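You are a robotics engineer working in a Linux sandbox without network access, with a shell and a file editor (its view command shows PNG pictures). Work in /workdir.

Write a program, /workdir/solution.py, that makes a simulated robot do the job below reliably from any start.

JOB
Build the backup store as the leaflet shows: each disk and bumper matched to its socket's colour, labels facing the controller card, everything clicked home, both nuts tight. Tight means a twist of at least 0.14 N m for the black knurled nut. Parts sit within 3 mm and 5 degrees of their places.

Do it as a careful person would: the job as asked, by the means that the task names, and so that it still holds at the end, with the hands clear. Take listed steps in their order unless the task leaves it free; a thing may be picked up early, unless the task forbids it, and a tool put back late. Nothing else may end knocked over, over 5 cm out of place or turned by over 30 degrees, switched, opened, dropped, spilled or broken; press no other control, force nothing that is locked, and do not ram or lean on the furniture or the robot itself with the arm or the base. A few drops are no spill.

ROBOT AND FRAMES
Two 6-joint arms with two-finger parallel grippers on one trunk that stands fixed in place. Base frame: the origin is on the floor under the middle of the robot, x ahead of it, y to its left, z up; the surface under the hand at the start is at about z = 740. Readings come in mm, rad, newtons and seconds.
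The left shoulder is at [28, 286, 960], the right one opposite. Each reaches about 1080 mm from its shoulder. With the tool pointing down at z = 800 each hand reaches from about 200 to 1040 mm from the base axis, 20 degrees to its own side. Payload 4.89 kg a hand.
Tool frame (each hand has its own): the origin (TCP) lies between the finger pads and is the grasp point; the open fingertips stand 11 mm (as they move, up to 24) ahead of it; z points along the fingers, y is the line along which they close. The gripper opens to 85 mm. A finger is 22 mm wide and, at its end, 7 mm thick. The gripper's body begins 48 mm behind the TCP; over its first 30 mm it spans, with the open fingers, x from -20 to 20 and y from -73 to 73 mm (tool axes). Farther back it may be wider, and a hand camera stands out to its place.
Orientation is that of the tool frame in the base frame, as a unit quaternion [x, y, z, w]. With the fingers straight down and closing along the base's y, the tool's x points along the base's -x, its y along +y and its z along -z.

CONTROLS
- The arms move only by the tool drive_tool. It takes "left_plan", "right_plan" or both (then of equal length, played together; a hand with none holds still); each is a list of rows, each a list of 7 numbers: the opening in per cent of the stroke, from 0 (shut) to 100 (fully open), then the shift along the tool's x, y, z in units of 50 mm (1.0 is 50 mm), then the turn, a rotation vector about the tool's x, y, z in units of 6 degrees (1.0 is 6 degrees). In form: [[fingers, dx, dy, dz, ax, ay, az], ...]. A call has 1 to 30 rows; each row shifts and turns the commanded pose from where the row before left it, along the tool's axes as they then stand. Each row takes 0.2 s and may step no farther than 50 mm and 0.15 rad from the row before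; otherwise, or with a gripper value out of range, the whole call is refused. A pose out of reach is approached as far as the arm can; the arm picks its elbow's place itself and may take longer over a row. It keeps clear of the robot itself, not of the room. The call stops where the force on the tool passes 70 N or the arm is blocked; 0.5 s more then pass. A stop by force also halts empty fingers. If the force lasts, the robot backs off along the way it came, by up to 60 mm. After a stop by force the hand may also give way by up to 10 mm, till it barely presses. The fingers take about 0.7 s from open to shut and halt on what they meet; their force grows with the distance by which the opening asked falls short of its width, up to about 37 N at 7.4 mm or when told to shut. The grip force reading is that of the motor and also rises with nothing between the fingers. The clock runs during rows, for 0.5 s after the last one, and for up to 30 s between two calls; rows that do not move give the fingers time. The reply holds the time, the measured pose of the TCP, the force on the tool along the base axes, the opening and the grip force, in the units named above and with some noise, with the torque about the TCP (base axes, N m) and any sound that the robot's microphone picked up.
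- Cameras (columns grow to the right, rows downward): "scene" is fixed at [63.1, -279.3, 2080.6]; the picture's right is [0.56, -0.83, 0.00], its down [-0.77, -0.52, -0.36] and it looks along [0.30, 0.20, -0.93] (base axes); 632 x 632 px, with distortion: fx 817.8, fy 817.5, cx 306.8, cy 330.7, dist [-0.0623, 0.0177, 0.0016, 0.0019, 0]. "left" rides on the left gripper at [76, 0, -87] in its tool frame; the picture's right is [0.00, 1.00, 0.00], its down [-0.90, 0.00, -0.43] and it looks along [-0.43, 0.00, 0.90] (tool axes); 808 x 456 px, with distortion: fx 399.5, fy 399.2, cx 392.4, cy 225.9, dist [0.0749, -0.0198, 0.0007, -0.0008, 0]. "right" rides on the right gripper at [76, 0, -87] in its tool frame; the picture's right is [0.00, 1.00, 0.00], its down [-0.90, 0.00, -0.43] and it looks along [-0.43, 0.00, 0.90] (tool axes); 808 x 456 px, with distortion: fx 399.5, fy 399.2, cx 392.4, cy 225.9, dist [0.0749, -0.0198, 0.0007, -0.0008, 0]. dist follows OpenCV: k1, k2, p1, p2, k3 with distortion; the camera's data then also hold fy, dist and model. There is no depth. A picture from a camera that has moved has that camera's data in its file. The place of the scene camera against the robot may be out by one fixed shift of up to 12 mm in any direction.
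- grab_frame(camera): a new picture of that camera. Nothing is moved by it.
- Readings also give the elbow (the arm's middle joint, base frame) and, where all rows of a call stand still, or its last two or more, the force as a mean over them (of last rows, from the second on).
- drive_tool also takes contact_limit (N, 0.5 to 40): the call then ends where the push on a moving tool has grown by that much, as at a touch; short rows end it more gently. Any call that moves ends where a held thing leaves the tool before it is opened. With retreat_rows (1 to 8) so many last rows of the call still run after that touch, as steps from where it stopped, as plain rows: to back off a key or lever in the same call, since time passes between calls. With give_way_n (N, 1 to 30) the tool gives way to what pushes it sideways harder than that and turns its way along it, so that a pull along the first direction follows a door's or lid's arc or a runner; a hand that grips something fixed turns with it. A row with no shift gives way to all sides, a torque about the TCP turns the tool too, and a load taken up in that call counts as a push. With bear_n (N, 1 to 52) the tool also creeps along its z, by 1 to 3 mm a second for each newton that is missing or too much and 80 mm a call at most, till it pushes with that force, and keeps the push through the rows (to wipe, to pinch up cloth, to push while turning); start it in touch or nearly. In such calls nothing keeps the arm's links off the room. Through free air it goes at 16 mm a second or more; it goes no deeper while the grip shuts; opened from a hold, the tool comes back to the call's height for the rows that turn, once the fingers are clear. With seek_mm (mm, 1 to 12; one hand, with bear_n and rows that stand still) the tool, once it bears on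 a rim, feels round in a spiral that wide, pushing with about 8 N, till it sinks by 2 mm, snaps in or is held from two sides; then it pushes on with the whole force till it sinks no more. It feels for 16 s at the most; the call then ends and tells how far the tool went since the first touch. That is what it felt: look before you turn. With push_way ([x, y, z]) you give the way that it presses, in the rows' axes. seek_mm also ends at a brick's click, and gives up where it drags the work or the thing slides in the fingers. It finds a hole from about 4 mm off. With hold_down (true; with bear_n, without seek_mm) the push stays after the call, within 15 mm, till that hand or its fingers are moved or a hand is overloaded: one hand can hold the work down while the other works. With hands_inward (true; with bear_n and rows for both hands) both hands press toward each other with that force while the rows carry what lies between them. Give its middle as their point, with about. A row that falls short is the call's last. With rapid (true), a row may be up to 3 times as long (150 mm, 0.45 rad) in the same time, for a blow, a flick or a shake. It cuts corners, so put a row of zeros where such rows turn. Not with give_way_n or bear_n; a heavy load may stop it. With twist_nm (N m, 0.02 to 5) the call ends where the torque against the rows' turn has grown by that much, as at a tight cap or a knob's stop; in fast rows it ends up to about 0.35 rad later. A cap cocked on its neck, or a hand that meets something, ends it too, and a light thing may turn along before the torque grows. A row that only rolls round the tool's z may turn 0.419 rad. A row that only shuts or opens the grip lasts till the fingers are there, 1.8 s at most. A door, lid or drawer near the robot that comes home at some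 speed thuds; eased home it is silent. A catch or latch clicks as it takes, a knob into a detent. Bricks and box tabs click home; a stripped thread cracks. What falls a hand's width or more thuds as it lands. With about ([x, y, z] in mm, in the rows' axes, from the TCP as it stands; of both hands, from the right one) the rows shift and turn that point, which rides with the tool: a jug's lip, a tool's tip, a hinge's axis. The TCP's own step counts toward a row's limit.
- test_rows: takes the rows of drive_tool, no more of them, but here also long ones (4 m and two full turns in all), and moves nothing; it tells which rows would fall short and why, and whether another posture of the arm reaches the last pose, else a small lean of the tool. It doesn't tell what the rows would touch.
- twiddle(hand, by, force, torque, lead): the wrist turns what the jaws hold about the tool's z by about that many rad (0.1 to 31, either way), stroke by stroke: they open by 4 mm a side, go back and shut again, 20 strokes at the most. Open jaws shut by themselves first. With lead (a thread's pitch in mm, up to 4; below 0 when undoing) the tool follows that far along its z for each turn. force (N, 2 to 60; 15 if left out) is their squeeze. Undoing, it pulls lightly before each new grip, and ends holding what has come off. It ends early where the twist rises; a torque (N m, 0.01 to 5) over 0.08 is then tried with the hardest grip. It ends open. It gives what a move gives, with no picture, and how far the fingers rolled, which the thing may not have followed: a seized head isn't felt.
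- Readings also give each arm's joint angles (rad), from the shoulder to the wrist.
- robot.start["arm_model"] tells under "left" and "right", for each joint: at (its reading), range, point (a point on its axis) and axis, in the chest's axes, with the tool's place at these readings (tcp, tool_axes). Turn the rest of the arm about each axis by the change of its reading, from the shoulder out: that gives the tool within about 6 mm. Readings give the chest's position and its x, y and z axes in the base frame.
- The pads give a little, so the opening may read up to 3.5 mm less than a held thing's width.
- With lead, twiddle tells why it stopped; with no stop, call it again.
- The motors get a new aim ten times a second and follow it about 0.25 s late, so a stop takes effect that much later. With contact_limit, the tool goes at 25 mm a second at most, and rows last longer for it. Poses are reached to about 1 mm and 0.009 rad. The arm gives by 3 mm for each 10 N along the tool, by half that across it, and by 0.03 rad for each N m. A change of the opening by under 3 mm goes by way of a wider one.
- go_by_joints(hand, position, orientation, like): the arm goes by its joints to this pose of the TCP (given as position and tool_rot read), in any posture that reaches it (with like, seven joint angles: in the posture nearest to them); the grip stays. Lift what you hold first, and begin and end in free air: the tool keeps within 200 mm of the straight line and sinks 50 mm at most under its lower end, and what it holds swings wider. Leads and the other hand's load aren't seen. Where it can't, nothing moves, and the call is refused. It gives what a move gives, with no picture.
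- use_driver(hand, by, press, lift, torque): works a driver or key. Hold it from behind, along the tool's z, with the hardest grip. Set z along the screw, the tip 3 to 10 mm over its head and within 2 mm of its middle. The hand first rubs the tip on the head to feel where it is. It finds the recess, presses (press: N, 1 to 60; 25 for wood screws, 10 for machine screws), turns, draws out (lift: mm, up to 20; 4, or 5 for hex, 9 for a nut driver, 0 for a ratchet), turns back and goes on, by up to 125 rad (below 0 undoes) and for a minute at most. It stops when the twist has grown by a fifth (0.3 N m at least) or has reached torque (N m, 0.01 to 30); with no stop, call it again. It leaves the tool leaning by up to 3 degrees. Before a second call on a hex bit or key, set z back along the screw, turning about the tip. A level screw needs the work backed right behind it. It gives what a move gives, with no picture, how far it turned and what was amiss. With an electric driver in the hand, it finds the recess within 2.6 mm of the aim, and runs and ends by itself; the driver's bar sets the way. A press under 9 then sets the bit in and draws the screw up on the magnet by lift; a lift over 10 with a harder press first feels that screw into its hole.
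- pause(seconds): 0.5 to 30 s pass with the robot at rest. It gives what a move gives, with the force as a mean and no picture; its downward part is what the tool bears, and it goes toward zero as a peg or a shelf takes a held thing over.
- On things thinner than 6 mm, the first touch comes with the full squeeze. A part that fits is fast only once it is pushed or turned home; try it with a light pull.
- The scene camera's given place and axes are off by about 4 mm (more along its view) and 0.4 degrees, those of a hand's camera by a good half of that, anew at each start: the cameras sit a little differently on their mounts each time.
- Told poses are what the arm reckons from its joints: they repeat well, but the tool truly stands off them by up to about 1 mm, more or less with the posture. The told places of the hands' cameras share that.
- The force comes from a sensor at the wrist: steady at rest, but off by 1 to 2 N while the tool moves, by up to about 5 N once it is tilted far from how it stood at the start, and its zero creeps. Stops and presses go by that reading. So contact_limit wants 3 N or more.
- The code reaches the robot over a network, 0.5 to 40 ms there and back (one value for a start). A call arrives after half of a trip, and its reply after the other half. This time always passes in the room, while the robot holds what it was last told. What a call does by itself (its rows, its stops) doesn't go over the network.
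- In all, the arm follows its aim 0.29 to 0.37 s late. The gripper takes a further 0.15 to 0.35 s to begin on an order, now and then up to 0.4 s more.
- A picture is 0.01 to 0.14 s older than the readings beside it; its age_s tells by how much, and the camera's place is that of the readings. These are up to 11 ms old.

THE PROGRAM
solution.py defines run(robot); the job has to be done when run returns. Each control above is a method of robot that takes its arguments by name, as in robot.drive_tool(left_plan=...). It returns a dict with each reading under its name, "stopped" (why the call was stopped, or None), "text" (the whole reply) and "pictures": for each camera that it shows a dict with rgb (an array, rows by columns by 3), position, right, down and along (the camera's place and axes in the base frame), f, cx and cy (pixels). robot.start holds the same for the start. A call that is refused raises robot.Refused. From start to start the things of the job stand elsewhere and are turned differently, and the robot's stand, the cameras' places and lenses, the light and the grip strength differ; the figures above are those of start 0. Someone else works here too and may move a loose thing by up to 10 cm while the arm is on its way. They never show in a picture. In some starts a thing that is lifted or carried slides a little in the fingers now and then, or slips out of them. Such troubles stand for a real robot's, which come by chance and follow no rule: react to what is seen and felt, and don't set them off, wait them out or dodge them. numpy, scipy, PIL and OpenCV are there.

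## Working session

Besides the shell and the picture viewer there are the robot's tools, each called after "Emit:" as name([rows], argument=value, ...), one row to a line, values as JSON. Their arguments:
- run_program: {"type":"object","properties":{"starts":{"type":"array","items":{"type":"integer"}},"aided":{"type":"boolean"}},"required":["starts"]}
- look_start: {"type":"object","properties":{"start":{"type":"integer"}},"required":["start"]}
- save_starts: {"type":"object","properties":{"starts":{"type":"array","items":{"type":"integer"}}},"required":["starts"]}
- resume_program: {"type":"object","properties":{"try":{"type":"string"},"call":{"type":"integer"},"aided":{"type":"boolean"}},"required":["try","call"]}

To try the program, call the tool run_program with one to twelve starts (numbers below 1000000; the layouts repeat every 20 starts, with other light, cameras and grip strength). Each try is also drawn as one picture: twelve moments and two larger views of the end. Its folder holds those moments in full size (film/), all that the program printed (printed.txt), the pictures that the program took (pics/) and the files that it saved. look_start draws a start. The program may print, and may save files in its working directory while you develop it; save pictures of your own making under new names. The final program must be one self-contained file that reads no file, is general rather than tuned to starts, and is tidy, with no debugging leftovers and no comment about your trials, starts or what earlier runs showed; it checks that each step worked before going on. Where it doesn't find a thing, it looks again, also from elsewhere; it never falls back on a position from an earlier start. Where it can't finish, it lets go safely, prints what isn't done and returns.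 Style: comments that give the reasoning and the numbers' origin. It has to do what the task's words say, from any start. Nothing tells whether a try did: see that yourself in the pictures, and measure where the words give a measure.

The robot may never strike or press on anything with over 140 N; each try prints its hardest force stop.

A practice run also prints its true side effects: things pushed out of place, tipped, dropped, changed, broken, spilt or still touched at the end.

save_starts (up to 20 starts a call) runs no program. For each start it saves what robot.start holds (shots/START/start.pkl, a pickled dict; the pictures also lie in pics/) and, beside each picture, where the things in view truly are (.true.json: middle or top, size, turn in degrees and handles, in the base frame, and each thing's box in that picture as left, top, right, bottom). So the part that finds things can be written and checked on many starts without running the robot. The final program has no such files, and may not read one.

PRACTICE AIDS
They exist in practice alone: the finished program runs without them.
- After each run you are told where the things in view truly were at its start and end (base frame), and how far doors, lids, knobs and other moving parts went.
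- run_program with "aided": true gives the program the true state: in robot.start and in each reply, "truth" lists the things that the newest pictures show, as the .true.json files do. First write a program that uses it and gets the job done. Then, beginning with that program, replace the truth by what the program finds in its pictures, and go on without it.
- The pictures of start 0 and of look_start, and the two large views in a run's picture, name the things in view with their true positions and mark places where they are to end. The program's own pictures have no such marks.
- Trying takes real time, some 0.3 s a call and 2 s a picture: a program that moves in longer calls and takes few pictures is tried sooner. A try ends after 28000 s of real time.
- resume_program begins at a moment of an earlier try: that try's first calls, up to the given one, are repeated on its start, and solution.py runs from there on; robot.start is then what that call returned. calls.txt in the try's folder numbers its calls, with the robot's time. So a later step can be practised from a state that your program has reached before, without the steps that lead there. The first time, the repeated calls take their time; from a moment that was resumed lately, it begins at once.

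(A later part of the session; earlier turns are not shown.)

```bash
cd /workdir; ls; ls runs | tail -20; wc -l src/*.py; cat dev/lg.sh; cat dev/mk.sh
```

```text
__pycache__
dev
o0
o1
pics
runs
shots
solution.py
src
src_old1
src_old2
src_old3
src_old4
src_old5
start0
v
012_start28
012_start29
012_start30
012_start31
013_start20
013_start21
013_start22
013_start23
013_start24
013_start25
013_start26
013_start28
014_start27
014_start29
014_start30
014_start31
014_start32
014_start33
014_start34
014_start35
    74 src/a_core.py
   157 src/b_shapes.py
   230 src/c_vision.py
    97 src/d_parts.py
   247 src/e_search.py
   183 src/f_hand.py
   178 src/g_holds.py
   285 src/h_scene.py
   263 src/i_arms.py
   355 src/j_job.py
  2069 total
#!/bin/bash
# lg.sh run : the log without plain moves
grep -E '^[A-Z=]|heard|stopped|Trace' /workdir/runs/$1/log.txt | grep -v '^ .*TOUCH$' | cut -c1-${2:-170}
#!/bin/bash
# mk.sh [extra.py] : development build
cd /workdir; cat src/[a-z]_*.py dev/rec.py "$@" > solution.py; python3 -m py_compile solution.py
```

```bash
cd /workdir; cat src/a_core.py src/b_shapes.py src/c_vision.py
```

```text
import dataclasses
import functools
import itertools
import re

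import cv2
import numpy as np
from scipy import ndimage
from scipy.spatial import KDTree
from scipy.spatial.transform import Rotation


# ------------------------------------------------------------------ poses
# A pose is a 4 x 4 matrix, in mm. Angles are in degrees unless a name says otherwise.

def pose(position=(0, 0, 0), turn=(0, 0, 0)):
    """The pose with this place and this rotation vector (degrees)."""
    T = np.eye(4)
    T[:3, :3] = cv2.Rodrigues(np.radians(np.asarray(turn, float)))[0]
    T[:3, 3] = position
    return T


def shift(x=0., y=0., z=0.):
    return pose((x, y, z))


def spin(yaw):
    return pose(turn=(0, 0, yaw))


def inv(T):
    out = np.eye(4)
    out[:3, :3] = T[:3, :3].T
    out[:3, 3] = -T[:3, :3].T @ T[:3, 3]
    return out


def apply(T, points):
    return np.asarray(points, float) @ T[:3, :3].T + T[:3, 3]


def turn_of(T):
    return Rotation.from_matrix(T[:3, :3]).as_rotvec(degrees=True)


def yaw_of(T):
    return np.degrees(np.arctan2(T[1, 0], T[0, 0]))


def tilt_of(T):
    return np.degrees(np.arccos(np.clip(T[..., 2, 2], -1, 1)))


def raised(T, z):
    """T at another height."""
    return shift(z=z - T[2, 3]) @ T


def wrap(angle):
    return (angle + 180.) % 360. - 180.


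def norm(v):
    return np.sqrt(np.einsum('...i,...i', v, v))


def unit(v):
    return v / np.maximum(norm(v), 1e-9)[..., None]


def nudged(T, x, pivot):
    """T shifted by x[:3] and turned by x[3:] about the pivot, all in the frame that T maps into."""
    return shift(*(pivot + x[:3])) @ pose(turn=x[3:6]) @ shift(*-pivot) @ T


# ------------------------------------------------------------------ shapes

BENCH_Z = 740.

# How the upward faces look once a picture is scaled so that the bench has its colour below.
# The last two are never searched for: one stands for any colour, and how dark a hollow looks depends on the light.
PAINT = dict(bench=(100, 135, 165), white=(185, 203, 211), black=(53, 56, 55), mat=(62, 66, 67), slate=(57, 66, 75),
             silver=(175, 194, 206), steel=(165, 176, 172), paper=(184, 199, 200), wood=(155, 135, 100),
             board=(52, 92, 62), olive=(84, 108, 68), maroon=(80, 49, 47), red=(165, 70, 66), green=(73, 147, 90),
             blue=(63, 110, 188), yellow=(204, 192, 63), knurl=(66, 69, 67), sticker=(130, 137, 133),
             unknown=(0, 0, 0), hollow=(15, 15, 15))
PAINT_INDEX = {name: k for k, name in enumerate(PAINT)}
PAINT_RGB = np.array(list(PAINT.values()), float)
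UNKNOWN = PAINT_INDEX['unknown']


def enter_boxes(boxes, origin, rays):
    """For boxes (each a low and a high corner) x rays: where the ray enters (inf: never); also for each axis alone."""
    steep = np.ascontiguousarray(1 / np.where(np.abs(rays) < 1e-9, 1e-9, rays).T)
    a, b = (boxes[:, 0] - origin)[:, :, None] * steep, (boxes[:, 1] - origin)[:, :, None] * steep
    first, last = np.minimum(a, b), np.maximum(a, b).min(1)
    t = first.max(1)
    return np.where((t <= last) & (last > 0), t, np.inf), first


class Shape:
    """A thing made of boxes (paint, x0, x1, y0, y1, z0, z1) and upright rods (paint, x, y, radius, z0, z1).

    Boxes under blunt are rounded or bevelled in fact: they hide things, but give no edges to measure.
    hull (length, width, z0, z1) is the box that makes most of its outline, if that is not the first one."""

    def __init__(self, boxes=(), rods=(), blunt=(), spacing=2.5, hull=None):
        every = list(boxes) + list(blunt)
        self.boxes = np.sort(np.array([b[1:] for b in every], float).reshape(-1, 3, 2), 2).transpose(0, 2, 1)
        self.rods = np.array([r[1:] for r in rods], float).reshape(-1, 5)
        self.paints = np.array([PAINT_INDEX[p[0]] for p in every + list(rods)])
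        around = [[(x - r, y - r, z0), (x + r, y + r, z1)] for x, y, r, z0, z1 in self.rods]
        self.blocks = np.r_[self.boxes, np.reshape(around, (-1, 2, 3))]
        self.centres, self.sizes = self.blocks.mean(1), np.ptp(self.blocks, axis=1)
        self.hull = self.blocks[0] if hull is None else np.reshape(block('', *hull)[1:], (3, 2)).T
        self.bounds = np.array([end(np.r_[self.hull, self.blocks.reshape(-1, 3)], 0) for end in (np.min, np.max)])
        self.middle, self.length, self.spacing = self.bounds.mean(0), np.ptp(self.bounds, axis=0).max(), spacing
        self.corners = np.array(list(itertools.product(*self.bounds.T)))
        points, tangents = [np.zeros((0, 3))], [np.zeros((0, 3))]
        for box, axis in itertools.product(self.boxes[:len(boxes)], range(3)):
            spans = [self.stations(*box[:, k]) if k == axis else box[:, k] for k in range(3)]
            points.append(np.reshape(list(itertools.product(*spans)), (-1, 3)))
            tangents.append(np.tile(np.eye(3)[axis], (len(points[-1]), 1)))
        for x, y, r, z0, z1 in self.rods:
            angle = np.linspace(0, 2 * np.pi, max(12, int(4 * np.pi * r / spacing)), endpoint=False)
            for z in (z0, z1):
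                points.append(np.c_[x + r * np.cos(angle), y + r * np.sin(angle), np.full(len(angle), z)])
                tangents.append(np.c_[-np.sin(angle), np.cos(angle), 0 * angle])
        self.points, self.tangents = np.concatenate(points), np.concatenate(tangents)

    def stations(self, low, high):
        """Places along an edge, away from its corners."""
        if high - low < 2.5:
            return np.zeros(0)
        count = int(np.clip(round((high - low) / self.spacing), 2, 30))
        return low + (high - low) * (np.arange(count) + 1) / (count + 1)

    def distance(self, points):
        """How far points of the shape's frame lie outside it (below 0: inside); rods count as their boxes."""
        beyond = np.abs(np.ascontiguousarray(points.T) - self.centres[:, :, None]) - self.sizes[:, :, None] / 2
        return np.min(np.linalg.norm(np.maximum(beyond, 0), axis=1) + np.minimum(beyond.max(1), 0), 0)

    def skin(self):
        """Points strewn evenly and in no order over the surface, with their normals and paints."""
        random = np.random.default_rng(0)
        area = (self.sizes.prod(1)[:, None] / self.sizes).ravel()
        part, axis = np.divmod(random.choice(len(area), 8000, p=area / area.sum()), 3)
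        normals = np.eye(3)[axis] * random.choice([-1, 1], (len(part), 1))
        within = np.where(normals == 0, random.uniform(-1, 1, normals.shape), normals)
        rod, flank = part >= len(self.boxes), (part >= len(self.boxes)) & (axis < 2)
        within[flank, :2] = normals[flank, :2] = unit(within[flank, :2])
        points = self.centres[part] + within * self.sizes[part] / 2
        bare = np.where(rod, norm(within[:, :2]) < 1.001, self.distance(points + .02 * normals) > 0)
        return points[bare], normals[bare], self.paints[part[bare]]

    def kinds(self):
        """The paints that show on it."""
        return sorted(paint for paint in set(self.skin[2].tolist()) if paint < UNKNOWN)

    def edges(self, eye):
        """Points on the edges and their directions; a rod's flanks depend on where it is seen from."""
        points, tangents = [self.points], [self.tangents]
        for x, y, r, z0, z1 in self.rods:
            toward = np.arctan2(eye[1] - y, eye[0] - x)
            half = np.arccos(min(1., r / max(np.hypot(eye[0] - x, eye[1] - y), 1e-6)))
            z = self.stations(z0, z1)
            for angle in (toward - half, toward + half):
                points.append(np.c_[0 * z + x + r * np.cos(angle), 0 * z + y + r * np.sin(angle), z])
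                tangents.append(np.tile([0., 0., 1.], (len(z), 1)))
        return np.concatenate(points), np.concatenate(tangents)

    def hit(self, origin, rays):
        """Distance, paint and normal where rays, in the shape's frame, meet it."""
        row = np.arange(len(rays))
        t, by_axis = enter_boxes(self.blocks, origin, rays)
        flank = np.zeros(t.shape, bool)
        for k, (x, y, r, z0, z1) in enumerate(self.rods, len(self.boxes)):
            o, d = origin[:2] - (x, y), rays[:, :2]
            a, b = np.maximum(norm(d) ** 2, 1e-12), d @ o
            root = np.sqrt(np.maximum(b * b - a * (o @ o - r * r), 0))
            enter, leave = (-b - root) / a, (-b + root) / a
            flank[k] = enter > t[k] - 1e-6
            meet = np.maximum(enter, np.minimum(t[k], 1e6))
            z = origin[2] + meet * rays[:, 2]
            t[k] = np.where((root > 0) & (meet < leave) & (z > z0 - 1e-3) & (z < z1 + 1e-3), meet, np.inf)
        first = t.argmin(0)
        t, flank = t[first, row], flank[first, row]
        normal = -np.eye(3)[by_axis[first, :, row].argmax(1)] * np.sign(rays)
        normal[flank, :2] = unit(origin[:2] + np.minimum(t[flank, None], 1e6) * rays[flank, :2]
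                                 - self.centres[first[flank], :2])
        return t, self.paints[first], normal * np.where(flank[:, None], (1, 1, 0), 1)


def mirrored(boxes, x=False, y=False):
    """The boxes with their mirror images in x and in y."""
    signs = itertools.product((1, -1) if x else (1,), (1, -1) if y else (1,))
    return [(p, a * x0, a * x1, b * y0, b * y1, z0, z1) for a, b in signs for p, x0, x1, y0, y1, z0, z1 in boxes]


def block(paint, length, width, z0, z1, x=0., y=0.):
    return paint, x - length / 2, x + length / 2, y - width / 2, y + width / 2, z0, z1


def fingertip(opening):
    """How far the fingertips stand ahead of the TCP: each swings on a link 57 mm long (11 mm open, 24 shut)."""
    return np.sqrt(57. ** 2 - (opening / 2 - 5.) ** 2) - 32.3


def gripper_bodies(view):
    """What the hand's own fingers hide in its picture: the pads, their backing and the links, with a margin."""
    if view.tool is None:
        return []
    y, z = view.opening / 2, fingertip(view.opening)
    boxes = [('unknown', -12, 12, y - .3, y + 9, z - 39, z + 1), ('unknown', -10, 10, y + 6, y + 15, z - 39, z - 3),
             ('unknown', -21, 21, y - 1, y + 24, z - 60, z - 34), ('unknown', -21, 21, y, 78, z - 75, z - 42),
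             ('unknown', -22, 22, -75, 75, -80, -38)]
    return [(Shape(blunt=mirrored(boxes, y=True)), view.tool)]


def overlap(shape, T, bodies):
    """The share of a shape's skin that would lie well inside other bodies or the bench."""
    points = apply(T, shape.skin[0][:200])
    within = points[:, 2] < BENCH_Z - 2
    for other, S in bodies:
        own = apply(inv(S), points)
        if np.all((own.max(0) > other.bounds[0]) & (own.min(0) < other.bounds[1])):
            within |= other.distance(own) < -.7
    return within.mean()


# ------------------------------------------------------------------ pictures

def balance(rgb):
    """The gains that give the bench, a picture's commonest bluish colour, its usual one."""
    coarse = cv2.resize(rgb, None, fx=.125, fy=.125, interpolation=cv2.INTER_AREA).reshape(-1, 3).astype(float) + 1
    blue, green = coarse[:, 2] / coarse[:, 0], coarse[:, 1] / coarse[:, 0]
    bench = coarse[(blue > 1.1) & (blue < 2.6) & (green > 1.08) & (coarse[:, 2] > .9 * coarse[:, 1])
                   & (coarse[:, 1] > 55)]
    if len(bench) < 50:
        return np.ones(3)
    tint = np.median(bench / bench[:, 1:2], 0)
    return PAINT['bench'] / (tint * np.percentile(bench[:, 1], 60))


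@functools.lru_cache(2)
def lens_map(focal, centre, dist, size):
    """For each pixel of a picture without distortion, the pixel of the real one."""
    K = np.array([[focal[0], 0, centre[0]], [0, focal[1], centre[1]], [0, 0, 1]])
    return cv2.initUndistortRectifyMap(K, np.array(dist), None, K, size, cv2.CV_32FC2)[0]


class View:
    """One picture of a hand camera, with the camera's pose and the hand's pose and opening."""

    def __init__(self, picture, hand=None, tool=None, opening=85.):
        self.hand, self.tool, self.opening = hand, tool, opening
        self.told = np.eye(4)
        axes = np.array([picture['right'], picture['down'], picture['along']], float).T
        self.told[:3, :3] = Rotation.from_matrix(axes).as_matrix()
        self.told[:3, 3] = picture['position']
        self.camera = self.told
        self.focal = np.array([picture['f'], picture.get('fy', picture['f'])], float)
        self.centre = np.array([picture['cx'], picture['cy']], float)
        self.dist = np.array(picture.get('dist', np.zeros(5)), float)
        self.rgb = np.ascontiguousarray(picture['rgb'])
        self.gain, self.size = balance(self.rgb).astype(np.float32), np.array(self.rgb.shape[1::-1])

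    def evidence(self):
        return Evidence(self)

    def pixels(self, in_camera):
        """Where points given in the camera's frame show (OpenCV's lens model)."""
        depth = np.maximum(in_camera[..., 2], 1.)
        x, y = np.clip(in_camera[..., 0] / depth, -1.6, 1.6), np.clip(in_camera[..., 1] / depth, -1.2, 1.2)
        k1, k2, p1, p2, k3 = self.dist
        r = x * x + y * y
        gain = 1 + r * (k1 + r * (k2 + r * k3))
        return self.centre + self.focal * np.stack([x * gain + 2 * p1 * x * y + p2 * (r + 2 * x * x),
                                                    y * gain + p1 * (r + 2 * y * y) + 2 * p2 * x * y], -1)

    def project(self, points):
        return self.pixels(apply(inv(self.camera), points))

    def rays(self, pixels):
        """Unit rays through pixels, in the base frame."""
        K = np.array([[self.focal[0], 0, self.centre[0]], [0, self.focal[1], self.centre[1]], [0, 0, 1]])
        flat = cv2.undistortPoints(np.asarray(pixels, float).reshape(-1, 1, 2), K, self.dist)[:, 0]
        return unit(np.c_[flat, np.ones(len(flat))]) @ self.camera[:3, :3].T

    def inside(self, pixels, margin=2):
        return np.all((pixels >= margin) & (pixels <= self.size - 1 - margin), -1)

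    def sample(self, pixels):
        """The balanced colours at an array of pixels of any shape."""
        flat = pixels.reshape(-1, 2).astype(np.float32)
        grid = np.resize(flat, (len(flat) // 1024 + 1, 1024, 2))        # remap takes under 32767 a side
        out = cv2.remap(self.rgb, grid, None, cv2.INTER_LINEAR, borderMode=cv2.BORDER_REPLICATE)
        return out.reshape(-1, 3)[:len(flat)].reshape(*pixels.shape[:-1], 3) * self.gain


# ------------------------------------------------------------------ fitting shapes to edges

def cast(bodies, origin, rays):
    """Distance, paint, face normal and number of what each ray meets first among (shape, pose) pairs (bench: -1)."""
    depth = np.where(rays[:, 2] < -1e-3, (BENCH_Z - origin[2]) / np.minimum(rays[:, 2], -1e-3), 1e4) + .3
    paint, body = np.full(len(rays), PAINT_INDEX['bench']), np.full(len(rays), -1)
    normal = np.tile([0., 0., 1.], (len(rays), 1))
    for k, (shape, T) in enumerate(bodies):
        o, d = apply(inv(T), origin), rays @ T[:3, :3]
        within = np.flatnonzero(np.isfinite(enter_boxes(shape.bounds[None], o, d)[0][0]))
        for near in (within[first:first + 3000] for first in range(0, len(within), 3000)):     # to spare memory
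            t, p, n = shape.hit(o, d[near])
            first = t < depth[near]
            chosen = near[first]
            depth[chosen], paint[chosen], normal[chosen], body[chosen] = t[first], p[first], n[first] @ T[:3, :3].T, k
    return depth, paint, normal, body


def shaded(paint, normal):
    """The colour to expect: the light comes from above, so upright faces show about 0.6 as bright."""
    return PAINT_RGB[paint] * (.6 + .4 * np.maximum(normal[:, 2], -.3))[:, None]


class Outline:
    """The points of a shape's edges that a view should show, each with the change of colour across it."""

    def __init__(self, view, shape, T, others, reach, clear=2.5):
        self.view = view
        eye = view.camera[:3, 3]
        points, tangents = shape.edges(apply(inv(T), eye))
        world = apply(T, points)
        at = view.project(world)
        along = view.project(apply(T, points + tangents)) - at
        end_on = norm(along) * norm(world - eye) / view.focal[0] < .15
        keep = view.inside(at, 4) & ~end_on & ((world - eye) @ view.camera[:3, 2] > 20)
        points, world, at, along = points[keep], world[keep], at[keep], unit(along[keep])
        across = along[:, ::-1] * [1, -1]
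        self.points, self.at, self.across, self.change = points, at, across, np.zeros((len(at), 3))
        if not len(at):
            return
        bodies = [(shape, T)] + list(others) + gripper_bodies(view)
        steps = np.array([-clear, -.8, .8, clear])
        rays = np.r_[unit(world - eye), view.rays(at + steps[:, None, None] * across)]
        depth, paint, normal, body = cast(bodies, eye, rays)
        colour = shaded(paint, normal).reshape(5, -1, 3)
        paint, own = paint.reshape(5, -1), body.reshape(5, -1) == 0
        # What lies behind the shape is taken from the picture, just beyond where the edge is sought.
        for side, near, far in ((-1, 2, 1), (1, 3, 4)):
            behind = view.sample(at + side * (reach + np.array([1., 2.]))[:, None, None] * across).mean(0)
            colour[near][~own[near]] = behind[~own[near]]
            colour[far][~own[far]] = behind[~own[far]]
        change = colour[3] - colour[2]
        # A second edge close by would pull the measure toward itself, unless it is much the fainter one.
        crowd = np.maximum(norm(colour[1] - colour[2]), norm(colour[4] - colour[3]))
        hidden = (paint == UNKNOWN) & (own | (body.reshape(5, -1) > len(others)))
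        keep = ((depth[:len(at)] > norm(world - eye) - 1.) & (norm(change) > 18) & (crowd < .45 * norm(change))
                & ~hidden.any(0) & (own[2] | own[3]))
        self.points, self.at, self.across, self.change = points[keep], at[keep], across[keep], change[keep]

    def profile(self, reach):
        """Offsets across each edge (px) and how steeply the picture changes there in the expected way."""
        offsets = np.arange(-reach - 1, reach + 1.01, .5)
        along = self.across[:, ::-1] * [-1, 1]
        pixels = (self.at[:, None, None] + offsets[None, :, None, None] * self.across[:, None, None]
                  + np.array([-2, -.7, .7, 2])[None, None, :, None] * along[:, None, None])
        level = np.einsum('nkc,nc->nk', self.view.sample(pixels).mean(2), unit(self.change))
        return offsets[1:-1], level[:, 2:] - level[:, :-2]

    def match(self, reach):
        """Find each edge within reach px: sets found (pixels) and weight (0 where none shows)."""
        self.found, self.weight = self.at, np.zeros(len(self.at))
        if not len(self.at):
            return self
        offsets, slope = self.profile(reach)
        middle = slope[:, 1:-1]
        peak = (middle >= slope[:, :-2]) & (middle > slope[:, 2:])
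        # A blurred edge climbs by about 0.4 of its step per px; steeper ones are no likelier to be ours.
        usual = .4 * norm(self.change)[:, None]
        merit = peak * np.minimum(middle, usual) * np.exp(-.5 * (offsets[1:-1] / reach) ** 2)
        best, row = merit.argmax(1) + 1, np.arange(len(slope))
        before, top, after = slope[row, best - 1], slope[row, best], slope[row, best + 1]
        fine = np.clip(.5 * (before - after) / np.minimum(before - 2 * top + after, -1e-6), -1, 1)
        self.found = self.at + (offsets[best] + .5 * fine)[:, None] * self.across
        shows = (merit.max(1) > 0) & (top > np.maximum(3., .18 * usual[:, 0]))
        self.weight = shows * np.clip(top / 20., .2, 1.)
        return self

    def misses(self, in_camera):
        """Distance (px) from each edge, with the shape at this pose in the camera's frame, to the one found."""
        return np.sum((self.view.pixels(apply(in_camera, self.points)) - self.found) * self.across, 1)


def solve(misses, weight, x, sigma, scale):
    """Robust least squares (Tukey's weights, cut off at scale px), with x drawn to 0 by its spread sigma.

    An edge point counts as good to 0.6 px: neighbours share their errors."""
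    free = np.flatnonzero(sigma > 0)
    x = x.copy()
    for cut in (2.5 * scale, 1.5 * scale, scale, scale):
        r = misses(x)
        J = np.array([(misses(x + 1e-3 * np.eye(len(x))[k]) - r) / 1e-3 for k in free]).T
        w = weight * np.maximum(1 - (r / cut) ** 2, 0) ** 2 / .6 ** 2
        H = J.T @ (w[:, None] * J) + np.diag(sigma[free] ** -2.)
        x[free] -= np.linalg.solve(H, J.T @ (w * r) + x[free] / sigma[free] ** 2)
    return x


class Fit:
    """A shape's pose refined on the edges in some views.

    sigma is how far the guess may be off: mm along, then degrees about, the axes of frame (0: not at all).
    riders are further shapes, with their poses in the shape's frame, that move with it.
    share is the part of the expected edge points that were found within 1 px."""

    def __init__(self, views, shape, guess, sigma, others=(), reaches=(6, 3, 1.5), frame=np.eye(4), riders=()):
        sigma = np.asarray(sigma, float)
        pivot = apply(inv(frame) @ guess, shape.middle)
        members = [(shape, np.eye(4))] + list(riders)

        def placed(x):
            return frame @ nudged(inv(frame) @ guess, x, pivot)

        def misses(x):
            T = placed(x)
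            return np.concatenate([o.misses(inv(o.view.camera) @ T @ S) for o, S in self.outlines])

        x = np.zeros(6)
        for reach in reaches:
            bodies = [(member, placed(x) @ S) for member, S in members]
            self.outlines = [(Outline(v, *bodies[k], bodies[:k] + bodies[k + 1:] + list(others), reach).match(reach), S)
                             for v in views for k, (_, S) in enumerate(members)]
            weight = np.concatenate([o.weight for o, _ in self.outlines])
            x = solve(misses, weight, x, sigma, max(.5 * reach, 1.))
        self.pose, self.expected, self.found = placed(x), len(weight), np.sum((np.abs(misses(x)) < 1) & (weight > 0))
        self.share = self.found / (self.expected + 10)          # few edges prove little


def calibrate(views, base, mount):
    """The camera's true place on the hand and the base's pose, from views of the base from several sides."""
    sigma = np.array([3, 3, .1, .05, .05, 2] + [3, 3, 3, .5, .5, .5])       # the base lies flat on the bench

    def placed(x):
        return nudged(base, x[:6], base[:3, 3]), mount @ pose(x[6:9], x[9:])

    def misses(x):
        T, camera = placed(x)
        return np.concatenate([o.misses(inv(o.view.tool @ camera) @ T) for o in outlines])

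    x = np.zeros(12)
    for reach in (8, 4, 2, 1.5, None):
        for view in views:
            view.camera = view.tool @ placed(x)[1]
        if reach:
            outlines = [Outline(v, BASE, placed(x)[0], (), reach).match(reach) for v in views]
            weight = np.concatenate([o.weight for o in outlines])
            x = solve(misses, weight, x, sigma, max(.5 * reach, 1.))
    return *placed(x), np.mean((np.abs(misses(x)) < 1) & (weight > 0))
```

```bash
cd /workdir; cat src/d_parts.py src/e_search.py
```

```text
# ------------------------------------------------------------------ the parts
# Sizes are measured in the hand cameras' pictures. Each part's origin is the middle of its foot, and its x points
# the way the base's x does once it is seated: from the fan toward the card.

PLATE = 12.                                     # the base plate's thickness
POST_X, POST_SHOULDER, POST_TOP = 114., 132., 147.
WALL_Y, FAN_X, FILTER_X, CARD_X = 37.4, -78., -98., 80.
SOCKET_X = dict(red=-42., green=-14., blue=14., yellow=42.)


def fence(x0, x1, y0, y1, height, outer):
    """A piece of a black guide on the base, 3 mm thick; its top slopes in, leaving 1 mm along the outer side."""
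    rim = dict(x0=(x0, x0 + 1, y0, y1), x1=(x1 - 1, x1, y0, y1), y0=(x0, x1, y0, y0 + 1), y1=(x0, x1, y1 - 1, y1))
    return [('black', x0, x1, y0, y1, PLATE, PLATE + height - 1.5),
            ('black', *rim[outer], PLATE + height - 1.5, PLATE + height)]


def bracket(x, width):
    """The U-shaped guide at one side of the fan or the filter."""
    x0, x1 = x - width / 2 - 3.4, x + width / 2 + 3.4
    return (fence(x0, x0 + 3, 28.5, 38.4, 12.6, 'x0') + fence(x1 - 3, x1, 28.5, 38.4, 12.6, 'x1')
            + fence(x0, x1, 35.4, 38.4, 12.6, 'y1'))


BASE = Shape(
    [block('white', 247.4, 107.4, 0, PLATE), block('mat', 92, 34, PLATE, 13.3)]
    + mirrored(fence(-62.3, 62.3, 28.1, 31.1, 5.3, 'y0') + fence(-62.3, 62.3, 43.7, 46.7, 5.3, 'y1')
               + bracket(FAN_X, 15) + bracket(FILTER_X, 6), y=True)
    + mirrored(fence(59.3, 62.3, 28.1, 46.7, 5.3, 'x1') + fence(52.4, 55.4, 15.5, 25.4, 4.6, 'x1')
               + fence(45.5, 55.4, 22.4, 25.4, 4.6, 'y1'), x=True, y=True),
    rods=[('steel', x, 0, *size) for x in (-POST_X, POST_X)
          for size in ((4.9, PLATE, POST_SHOULDER), (2.4, POST_SHOULDER, POST_TOP))],
    blunt=[block('unknown', 8, 63, PLATE, 21, CARD_X), block('unknown', 248.4, 108.4, 0, 1)]
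    + mirrored([('unknown', 118, 124.2, 48, 54.2, 0, PLATE + .2)], x=True, y=True))


def far_base_shape(covered):
    """The base as it shows from afar, where its thin guides and posts are no help, less some boxes that cover it."""
    return Shape([block('white', 247.4, 107.4, 0, PLATE), block('mat', 92, 34, PLATE, 13.3)],
                 blunt=mirrored([('unknown', -106, 106, 22, 48, PLATE, 13)], y=True) + covered)


BACKPLANE = Shape([block('board', 103.8, 43.8, 0, 1.6)]
                  + [block(colour, 8.9, 41.9, 1.6, 8.5, x) for colour, x in SOCKET_X.items()],
                  blunt=[block('unknown', 3, 32, 8.5, 8.55, x) for x in SOCKET_X.values()])

WALL = Shape([block('slate', 117.6, 12, 0, 8.5), block('slate', 117.4, 3.3, 8.5, 60.3), block('slate', 117.4, 1, 60.3, 62)]
             + [block('slate', *size, x + side * 7.4) for x in SOCKET_X.values() for side in (-1, 1)
                for size in ((3.7, 11.8, 8.5, 59.4), (1, 11.5, 59.4, 62))], hull=(117.6, 12, 0, 62))

FAN = Shape([block('black', 15.2, 69.6, 0, 69.6)],
            blunt=[block('unknown', 15.3, 62, 10, 60), block('unknown', 15.3, 50, 4, 66),
                   block('black', 15.4, 16, 25, 45), block('sticker', .1, 10, 25.5, 44.5, 7.7)])

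FILTER = Shape([block('white', 6, 70.3, 0, 69), block('white', 3.6, 24, 69, 88), block('mat', 6.1, 59.8, 7.5, 64)],
               blunt=[block('unknown', 6.2, 3, 7.5, 64)])

CARD = Shape([block('olive', 1.6, 56.4, 0, 80), block('maroon', .1, 56.4, 5, 80, .8)]
             + [block('white', 6.1, 14.1, 63, 80, 3.85, y) for y in (-14.1, 14.1)],
             blunt=[block('unknown', 6, 25, 27, 52, 3.8), block('unknown', 1.8, 56.5, 0, 6)])


def disk_shape(colour):
    return Shape([block('silver', 9.55, 70.3, 0, 99.5), block(colour, 9.65, 62, 72, 89.2),
                  block('board', .1, 60.3, 1, 41, -4.8)], blunt=[block('paper', .1, 59, 20, 67, 4.8)])


def racked_disk_shape(colour):
    """A disk among its neighbours in the rack, which hide its lower part."""
    return Shape([block('silver', 9.55, 70.3, 0, 99.5), block(colour, 9.65, 62, 72, 89.2)],
                 blunt=[block('unknown', 9.7, 70.4, 0, 70)])


def bumper_shape(colour):
    """A cap, and under it a skirt round the pocket that takes the disk. Its rounded edges show inside its hull."""
    return Shape([block(colour, 15.3, 75.9, 6, 13.1), block('hollow', 10.4, 71, 5.9, 6)]
                 + mirrored([(colour, 5.2, 7.4, -37.9, 37.9, .9, 6)], x=True)
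                 + mirrored([(colour, -5.2, 5.2, 35.5, 37.9, .9, 6)], y=True), hull=(15.3, 75.8, 0, 13.7))


BAR = Shape([block('white', 248, 44, 0, 4.2), block('black', 89.8, 12, 18, 25.2)]
            + [block('black', 9.8, 12, 4.2, 18, x) for x in (-40, 40)],
            blunt=mirrored([('unknown', 118, 124.2, 16, 22.2, 0, 4.3)], x=True, y=True),
            rods=[('black', x, 0, 2.8, 4.2, 4.25) for x in (-POST_X, POST_X)])

NUT = Shape(rods=[('knurl', 0, 0, 10.8, 5.3, 17), ('knurl', 0, 0, 6, 0, 5.3), ('hollow', 0, 0, 2.6, 16, 17.02)],
            spacing=2.)

# The wooden stands on which parts wait; they matter only as things to keep clear of.
RACK_FLOOR, RACK_RIM = 6., 14.
DISK_RACK = Shape(blunt=[block('wood', 168, 90, 0, 6)]
                  + mirrored([block('wood', 16, 10, 6, 20, x, 34) for x in (21, 63)], x=True, y=True))
FAN_RACK = Shape(blunt=[block('wood', 160, 90, 0, 6)]
                 + mirrored([block('wood', 22, 10, 6, 20, 54, 34), block('wood', 13, 10, 6, 20, 0, 34)], x=True, y=True))
BLOCK = Shape(blunt=[block('wood', 80, 30, 0, 10)])


# ------------------------------------------------------------------ finding shapes by their colours

# How much darker and lighter than its paint a face may show (in logarithms): upright ones, then upward ones.
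SHADES = ((-.85, -.05), (-.3, .2))
SHADOWED = ((-1.1, -.05), (-.9, .2))            # the same deep in a rack, or right under the hand


def tones(rgb):
    """Lightness and two tints; shade changes the first and leaves the others (12 is the cameras' black level)."""
    red, green, blue = np.moveaxis(np.log(np.asarray(rgb, np.float32) + 12), -1, 0)
    return (red + green + blue) / 3, red - green, blue - green


def strangeness(seen, paint, darkest, brightest, palest=.55):
    """By how many spreads the tones seen differ from a paint's, which may be shaded, or paled by print and blur."""
    light, red, blue = tones(PAINT_RGB[paint])
    grey = tones(PAINT['white'])
    tint = np.array([red - grey[1], blue - grey[2]])
    red, blue = seen[1] - grey[1], seen[2] - grey[2]
    strength = np.clip((red * tint[0] + blue * tint[1]) / (tint @ tint + 1e-6), palest, 1.1)
    spread = .025 + .07 * norm(tint) + 1.2 * np.exp(-seen[0])           # dark pixels are grainier
    off = np.maximum(np.maximum(seen[0] - light - brightest, light + darkest - seen[0]), 0) / .08
    return np.sqrt(off ** 2 + ((red - strength * tint[0]) ** 2 + (blue - strength * tint[1]) ** 2) / spread ** 2)


class Evidence:
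    """A view without its lens distortion, telling for each pixel and paint: 1 it is that paint, -1 it is not.

    A colour that the bench or one of the known bodies accounts for tells nothing, nor does what those hide."""

    def __init__(self, view, bodies=(), shadowed=False):
        source = lens_map(*[tuple(values.tolist()) for values in (view.focal, view.centre, view.dist, view.size)])
        self.tones = tones(cv2.remap(cv2.blur(view.rgb * view.gain, (3, 3)), source, None, cv2.INTER_LINEAR))
        seen = cv2.inRange(source, (0, 0), tuple((view.size - 1).tolist())) // 255
        for shape, T in gripper_bodies(view):
            for box in shape.blocks:
                corners = apply(inv(view.camera) @ T, list(itertools.product(*box.T)))
                flat = view.centre + view.focal * corners[:, :2] / corners[:, 2:]
                cv2.fillConvexPoly(seen, cv2.convexHull(flat.astype(np.int32)), 0)
        seen[[0, -1]] = seen[:, [0, -1]] = 0
        self.seen, self.focal, self.centre = seen.astype(np.int8), view.focal.tolist(), (view.centre + .5).tolist()
        self.layers = self.kinds = None
        self.unlike_bench = self.unexplained = strangeness(self.tones, PAINT_INDEX['bench'], -.7, .2, .9)
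        self.depth, self.shades = None, (SHADOWED if shadowed else SHADES)
        if bodies:
            self.explain(view, bodies, source[1::3, 1::3])

    def explain(self, view, bodies, pixels):
        """Draw the bodies through a coarse grid of pixels; each counts a step wider, and hides a step less."""
        def spread(values, how):
            coarse = how(values.reshape(pixels.shape[:2]).astype(np.float32), np.ones((3, 3)))
            return cv2.resize(coarse, self.seen.shape[::-1], interpolation=cv2.INTER_NEAREST)

        rays = view.rays(pixels)
        depth, paints, _, body = cast(bodies, view.camera[:3, 3], rays)
        self.depth = spread(np.where(body < 0, 1e4, depth * (rays @ view.camera[:3, 2]) + 4), cv2.dilate)
        for paint in np.unique(paints[body >= 0]):
            strange = strangeness(self.tones, paint, -.85, .2) if paint < UNKNOWN else 1.5
            self.unexplained = np.where(spread(paints == paint, cv2.dilate), np.minimum(self.unexplained, strange),
                                        self.unexplained)

    def layer(self, paint, shade):
        """The evidence for one paint, in per cent. From 3.2 spreads on a colour is taken to be another."""
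        strange = strangeness(self.tones, paint, *shade)
        value = np.minimum(np.minimum(3.2, self.unlike_bench) - strange, np.maximum(self.unexplained - strange, 0))
        return (np.clip(value, -1, 1) * 100).astype(np.int8)

    def locate(self, x, y, z):
        """The number of the pixel that shows each point of the camera's frame, and whether it is in sight."""
        height, width = self.seen.shape
        z = np.maximum(z, 1)
        at = (np.clip(y / z * self.focal[1] + self.centre[1], 0, height - 1).astype(np.int32) * width
              + np.clip(x / z * self.focal[0] + self.centre[0], 0, width - 1).astype(np.int32))
        return at, self.seen.take(at) * (self.depth is None or z < self.depth.take(at))

    def read(self, shape, kind, upward, x, y, z):
        """The evidence for a shape's kinds of paint, on upward or other faces, at points of the camera's frame.

        Also whether each point is in sight."""
        if self.kinds != shape.kinds:
            self.kinds = shape.kinds
            self.layers = np.array([self.layer(paint, shade) for paint in shape.kinds for shade in self.shades])
        at, seen = self.locate(x, y, z)
        return self.layers.take(at + (2 * kind + upward) * self.seen.size) * seen * np.float32(.01), seen


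@functools.cache
def swatch(shape, count):
    """About count points at which to test a shape: on its skin, and in a halo 4 mm outside the edges of its hull.

    Returns the points, two normals for each, their kinds of paint and their groups: one for each kind, and the last
    for the halo. A point of the halo lies outside the outline when its first face is in sight and its second is not."""
    points, normals, paints = shape.skin
    kinds = shape.kinds
    areas = np.bincount(paints, minlength=UNKNOWN)[kinds]
    shares = .6 * count * areas ** .3 / np.sum(areas ** .3)         # small patches tell like shapes apart
    rows = [(*points[k], *normals[k], 0, 0, 0, kind, kind) for kind, paint in enumerate(kinds)
            for k in np.flatnonzero(paints == paint)[:int(shares[kind]) + 1]]
    half = np.ptp(shape.hull, axis=0) / 2 + 4
    faces = np.r_[np.eye(3), -np.eye(3)]
    for first, second in itertools.product(faces, faces):
        along = np.cross(first, second)
        many = int(.05 * count * abs(along @ half) / half.sum() + .7 * along.any())
        for s in (2 * np.arange(many) + 1) / max(many, 1) - 1:
            point = shape.hull.mean(0) + (first + second + along * s) * half
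            nearest = np.argmin(norm(points - point) + 1e3 * (normals @ first < .5))
            if paints[nearest] in kinds:
                rows.append((*point, *first, *second, kinds.index(paints[nearest]), len(kinds)))
    rows = np.array(rows, np.float32)
    groups = np.eye(len(kinds) + 1, dtype=np.float32)[rows[:, 10].astype(int)]
    return rows[:, :3], rows[:, 3:6], rows[:, 6:9], rows[:, 9].astype(np.int32), groups


def agreement(views, shape, poses, count=1000, others=None):
    """For each pose, from 1 to -1, how well the views show the shape's paints on it and other ones around it.

    With others, what those bodies and the shape itself hide at the first pose is left out."""
    points, first, second, kind, groups = swatch(shape, count)
    halo, middles = groups[:, -1] > 0, poses[:, :3] @ np.r_[shape.middle, 1]
    total, mass = np.zeros((2, len(poses), groups.shape[1]))
    for view in views:
        x, y, z = apply(inv(view.camera), middles).T
        wide, high = view.size / view.focal / 2
        sighted = (np.abs(x) < z * wide + shape.length / 2) & (np.abs(y) < z * high + shape.length / 2)
        bare = True
        if others is not None and sighted.any():
            way = apply(poses[0], points) - view.camera[:3, 3]
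            bare = halo | (cast([(shape, poses[0])] + others, view.camera[:3, 3], unit(way))[0] > norm(way) - 2)
        for some in np.array_split(np.flatnonzero(sighted), sighted.sum() * count // 50000 + 1):
            T = (inv(view.camera)[:3] @ poses[some]).astype(np.float32)
            eye = -np.einsum('nij,ni->nj', T[:, :, :3], T[:, :, 3])
            facing, flank = [(eye @ n.T - np.sum(points * n, 1)) / norm(eye)[:, None] for n in (first, second)]
            weight = np.where(halo, (facing > 0) & (flank < 0), np.maximum(facing, 0)) * bare
            x, y, z = (T.reshape(-1, 4) @ np.c_[points, np.ones_like(points[:, 0])].T).reshape(
                -1, 3, len(points)).transpose(1, 0, 2)
            value, seen = view.evidence.read(shape, kind, poses[some, 2, :3] @ first.T > .6, x, y, z)
            total[some] += (weight * value) @ groups
            mass[some] += (weight * seen) @ groups
    total[:, -1] *= -1
    # The worst group counts most; one that is barely in sight tells nothing either way.
    return -np.log(np.mean(np.exp(-1.5 * total / (mass + .06 * groups.sum(0) + 1e-6)), 1)) / 1.5


@functools.cache
def telltales(shape):
    """The spots of a shape that have another paint when it is turned end for end: points, normals and both paints."""
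    points, normals, paints = shape.skin
    marked = np.c_[points, 5 * normals]
    distance, twin = KDTree(marked).query(marked * (-1, -1, 1, -1, -1, 1), 4)
    # Where the four nearest spots agree, it is clear of the paint's border.
    other = np.where(np.ptp(paints[twin], axis=1) == 0, paints[twin[:, 0]], UNKNOWN)
    unlike = norm(PAINT_RGB[paints] - PAINT_RGB[other]) > 30
    telling = np.flatnonzero((distance[:, 0] < 2) & unlike & (np.maximum(paints, other) < UNKNOWN))[:400]
    return points[telling], normals[telling], paints[telling], other[telling]


def right_end(views, shape, T, others):
    """From 1 to -1, how surely the views show the shape at T and not turned end for end; 0 if they cannot tell."""
    points, normals, *paints = telltales(shape)
    points, normals, total, mass = apply(T, points), normals @ T[:3, :3].T, 0., len(points) / 50
    for view in views:
        way, at = points - view.camera[:3, 3], view.project(points)
        depth = cast([(shape, T)] + others + gripper_bodies(view), view.camera[:3, 3], unit(way))[0]
        weight = np.maximum(-np.sum(unit(way) * normals, 1), 0) * view.inside(at) * (depth > norm(way) - 1)
        seen, shade = tones(view.sample(at)), np.array(SHADOWED)[1 * (normals[:, 2] > .6)].T
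        own, other = [np.choose(np.searchsorted(shape.kinds, paint),
                                [strangeness(seen, kind, *shade) for kind in shape.kinds]) for paint in paints]
        total, mass = total + weight @ ((other - own) / (other + own + 1)), mass + weight.sum()
    return total / mass


def jostled(shape, T, steps, frame):
    """Many poses: T shifted by steps[:, :3] and turned by steps[:, 3:] about its middle, in the axes of frame."""
    turns = Rotation.from_rotvec(steps[:, 3:] @ frame[:3, :3].T, degrees=True).as_matrix()
    poses = np.tile(T, (len(steps), 1, 1))
    poses[:, :3, :3] = turns @ T[:3, :3]
    poses[:, :3, 3] = apply(T, shape.middle) + steps[:, :3] @ frame[:3, :3].T - poses[:, :3, :3] @ shape.middle
    return poses


def climb(views, shape, T, sigma, frame=np.eye(4), others=None):
    """The best agreement near a pose, and its pose: rounds of random tries, the first as far off as sigma."""
    random = np.random.default_rng(0)
    for scale in np.geomspace(1, .12, 7 if min(sigma) < 1 else 14):
        steps = random.normal(size=(48, 6)) * np.asarray(sigma) * scale
        steps[0] = 0
        poses = jostled(shape, T, steps, frame)
        scores = agreement(views, shape, poses, 300, others)
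        T = poses[scores.argmax()]
    return agreement(views, shape, T[None], 1000, others)[0], T


def votes(views, shape, places):
    """For each place, from 1 to -1, how well the views agree that it has one of the shape's paints."""
    kind, upward = np.divmod(np.arange(2 * len(shape.kinds), dtype=np.int32)[:, None], 2)
    total, mass = np.zeros(len(places)), np.full(len(places), .5)
    for view in views:
        value, seen = view.evidence.read(shape, kind, upward, *apply(inv(view.camera), places).T.astype(np.float32))
        total, mass = total + value.max(0), mass + seen
    return total / mass


def search(views, shape, tries, sigma, most, others=()):
    """The likeliest poses of a shape that the other bodies leave room for, with their agreement, best first.

    tries lists pairs of rotations and places for the middle of its hull; each is tried with each."""
    def sift(poses, count, kept):
        return poses[np.argsort(-agreement(views, shape, poses, count))[:kept]]

    poses, found = [], []
    for turns, middles in tries:
        some = np.tile(np.eye(4, dtype=np.float32), (len(middles), len(turns), 1, 1))
        some[..., :3, :3] = turns
        some[..., :3, 3] = middles[:, None] - turns @ shape.hull.mean(0)
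        poses.append(sift(some.reshape(-1, 4, 4), 40, 15000))
    poses = sift(np.concatenate(poses), 150, 4000).astype(float)
    while len(poses) and len(found) < most:
        if overlap(shape, poses[0], others) < .15:
            found.append(climb(views, shape, poses[0], sigma))
        # Poses within 18 mm and 30 degrees lead to the same top; so do all at its place if it is round.
        apart = norm(poses[:, :3] @ np.r_[shape.middle, 1] - apply(poses[0], shape.middle))
        alike = np.einsum('nij,ij->n', poses[:, :3, :3], poses[0, :3, :3]) > 2.73
        if not len(shape.boxes):
            alike = np.abs(poses[:, :3, 2] @ poses[0, :3, 2]) > .87
        poses = poses[(apart > 18) | ~alike]
    return sorted(found, key=lambda f: -f[0])


def bare_bench(views):
    """The places (x, y), 8 mm apart, that lie in large patches of the bench's colour."""
    grid = np.stack(np.meshgrid(np.arange(0, 1300, 8.), np.arange(-900, 900, 8.), [BENCH_Z]), -1)[:, :, 0]
    tally = np.zeros(grid.shape[:2])
    for view in views:
        evidence = view.evidence
        at, seen = evidence.locate(*np.moveaxis(apply(inv(view.camera), grid), -1, 0))
        tally += np.where(evidence.unlike_bench.take(at) < 2, 1, -.5) * seen
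    patches = cv2.morphologyEx((tally > 0).astype(np.uint8), cv2.MORPH_OPEN, np.ones((3, 3)))
    _, labels, stats, _ = cv2.connectedComponentsWithStats(patches)
    return grid[(stats[:, cv2.CC_STAT_AREA] > 100)[labels] & (patches > 0)][:, :2]


def inside_by(outline, places):
    """How far each place lies inside a convex outline (below 0: outside)."""
    inward = unit(np.roll(outline, -1, 0) - outline)[:, ::-1] * [-1, 1]
    return np.min(places @ inward.T - np.sum(outline * inward, 1), 1)
```

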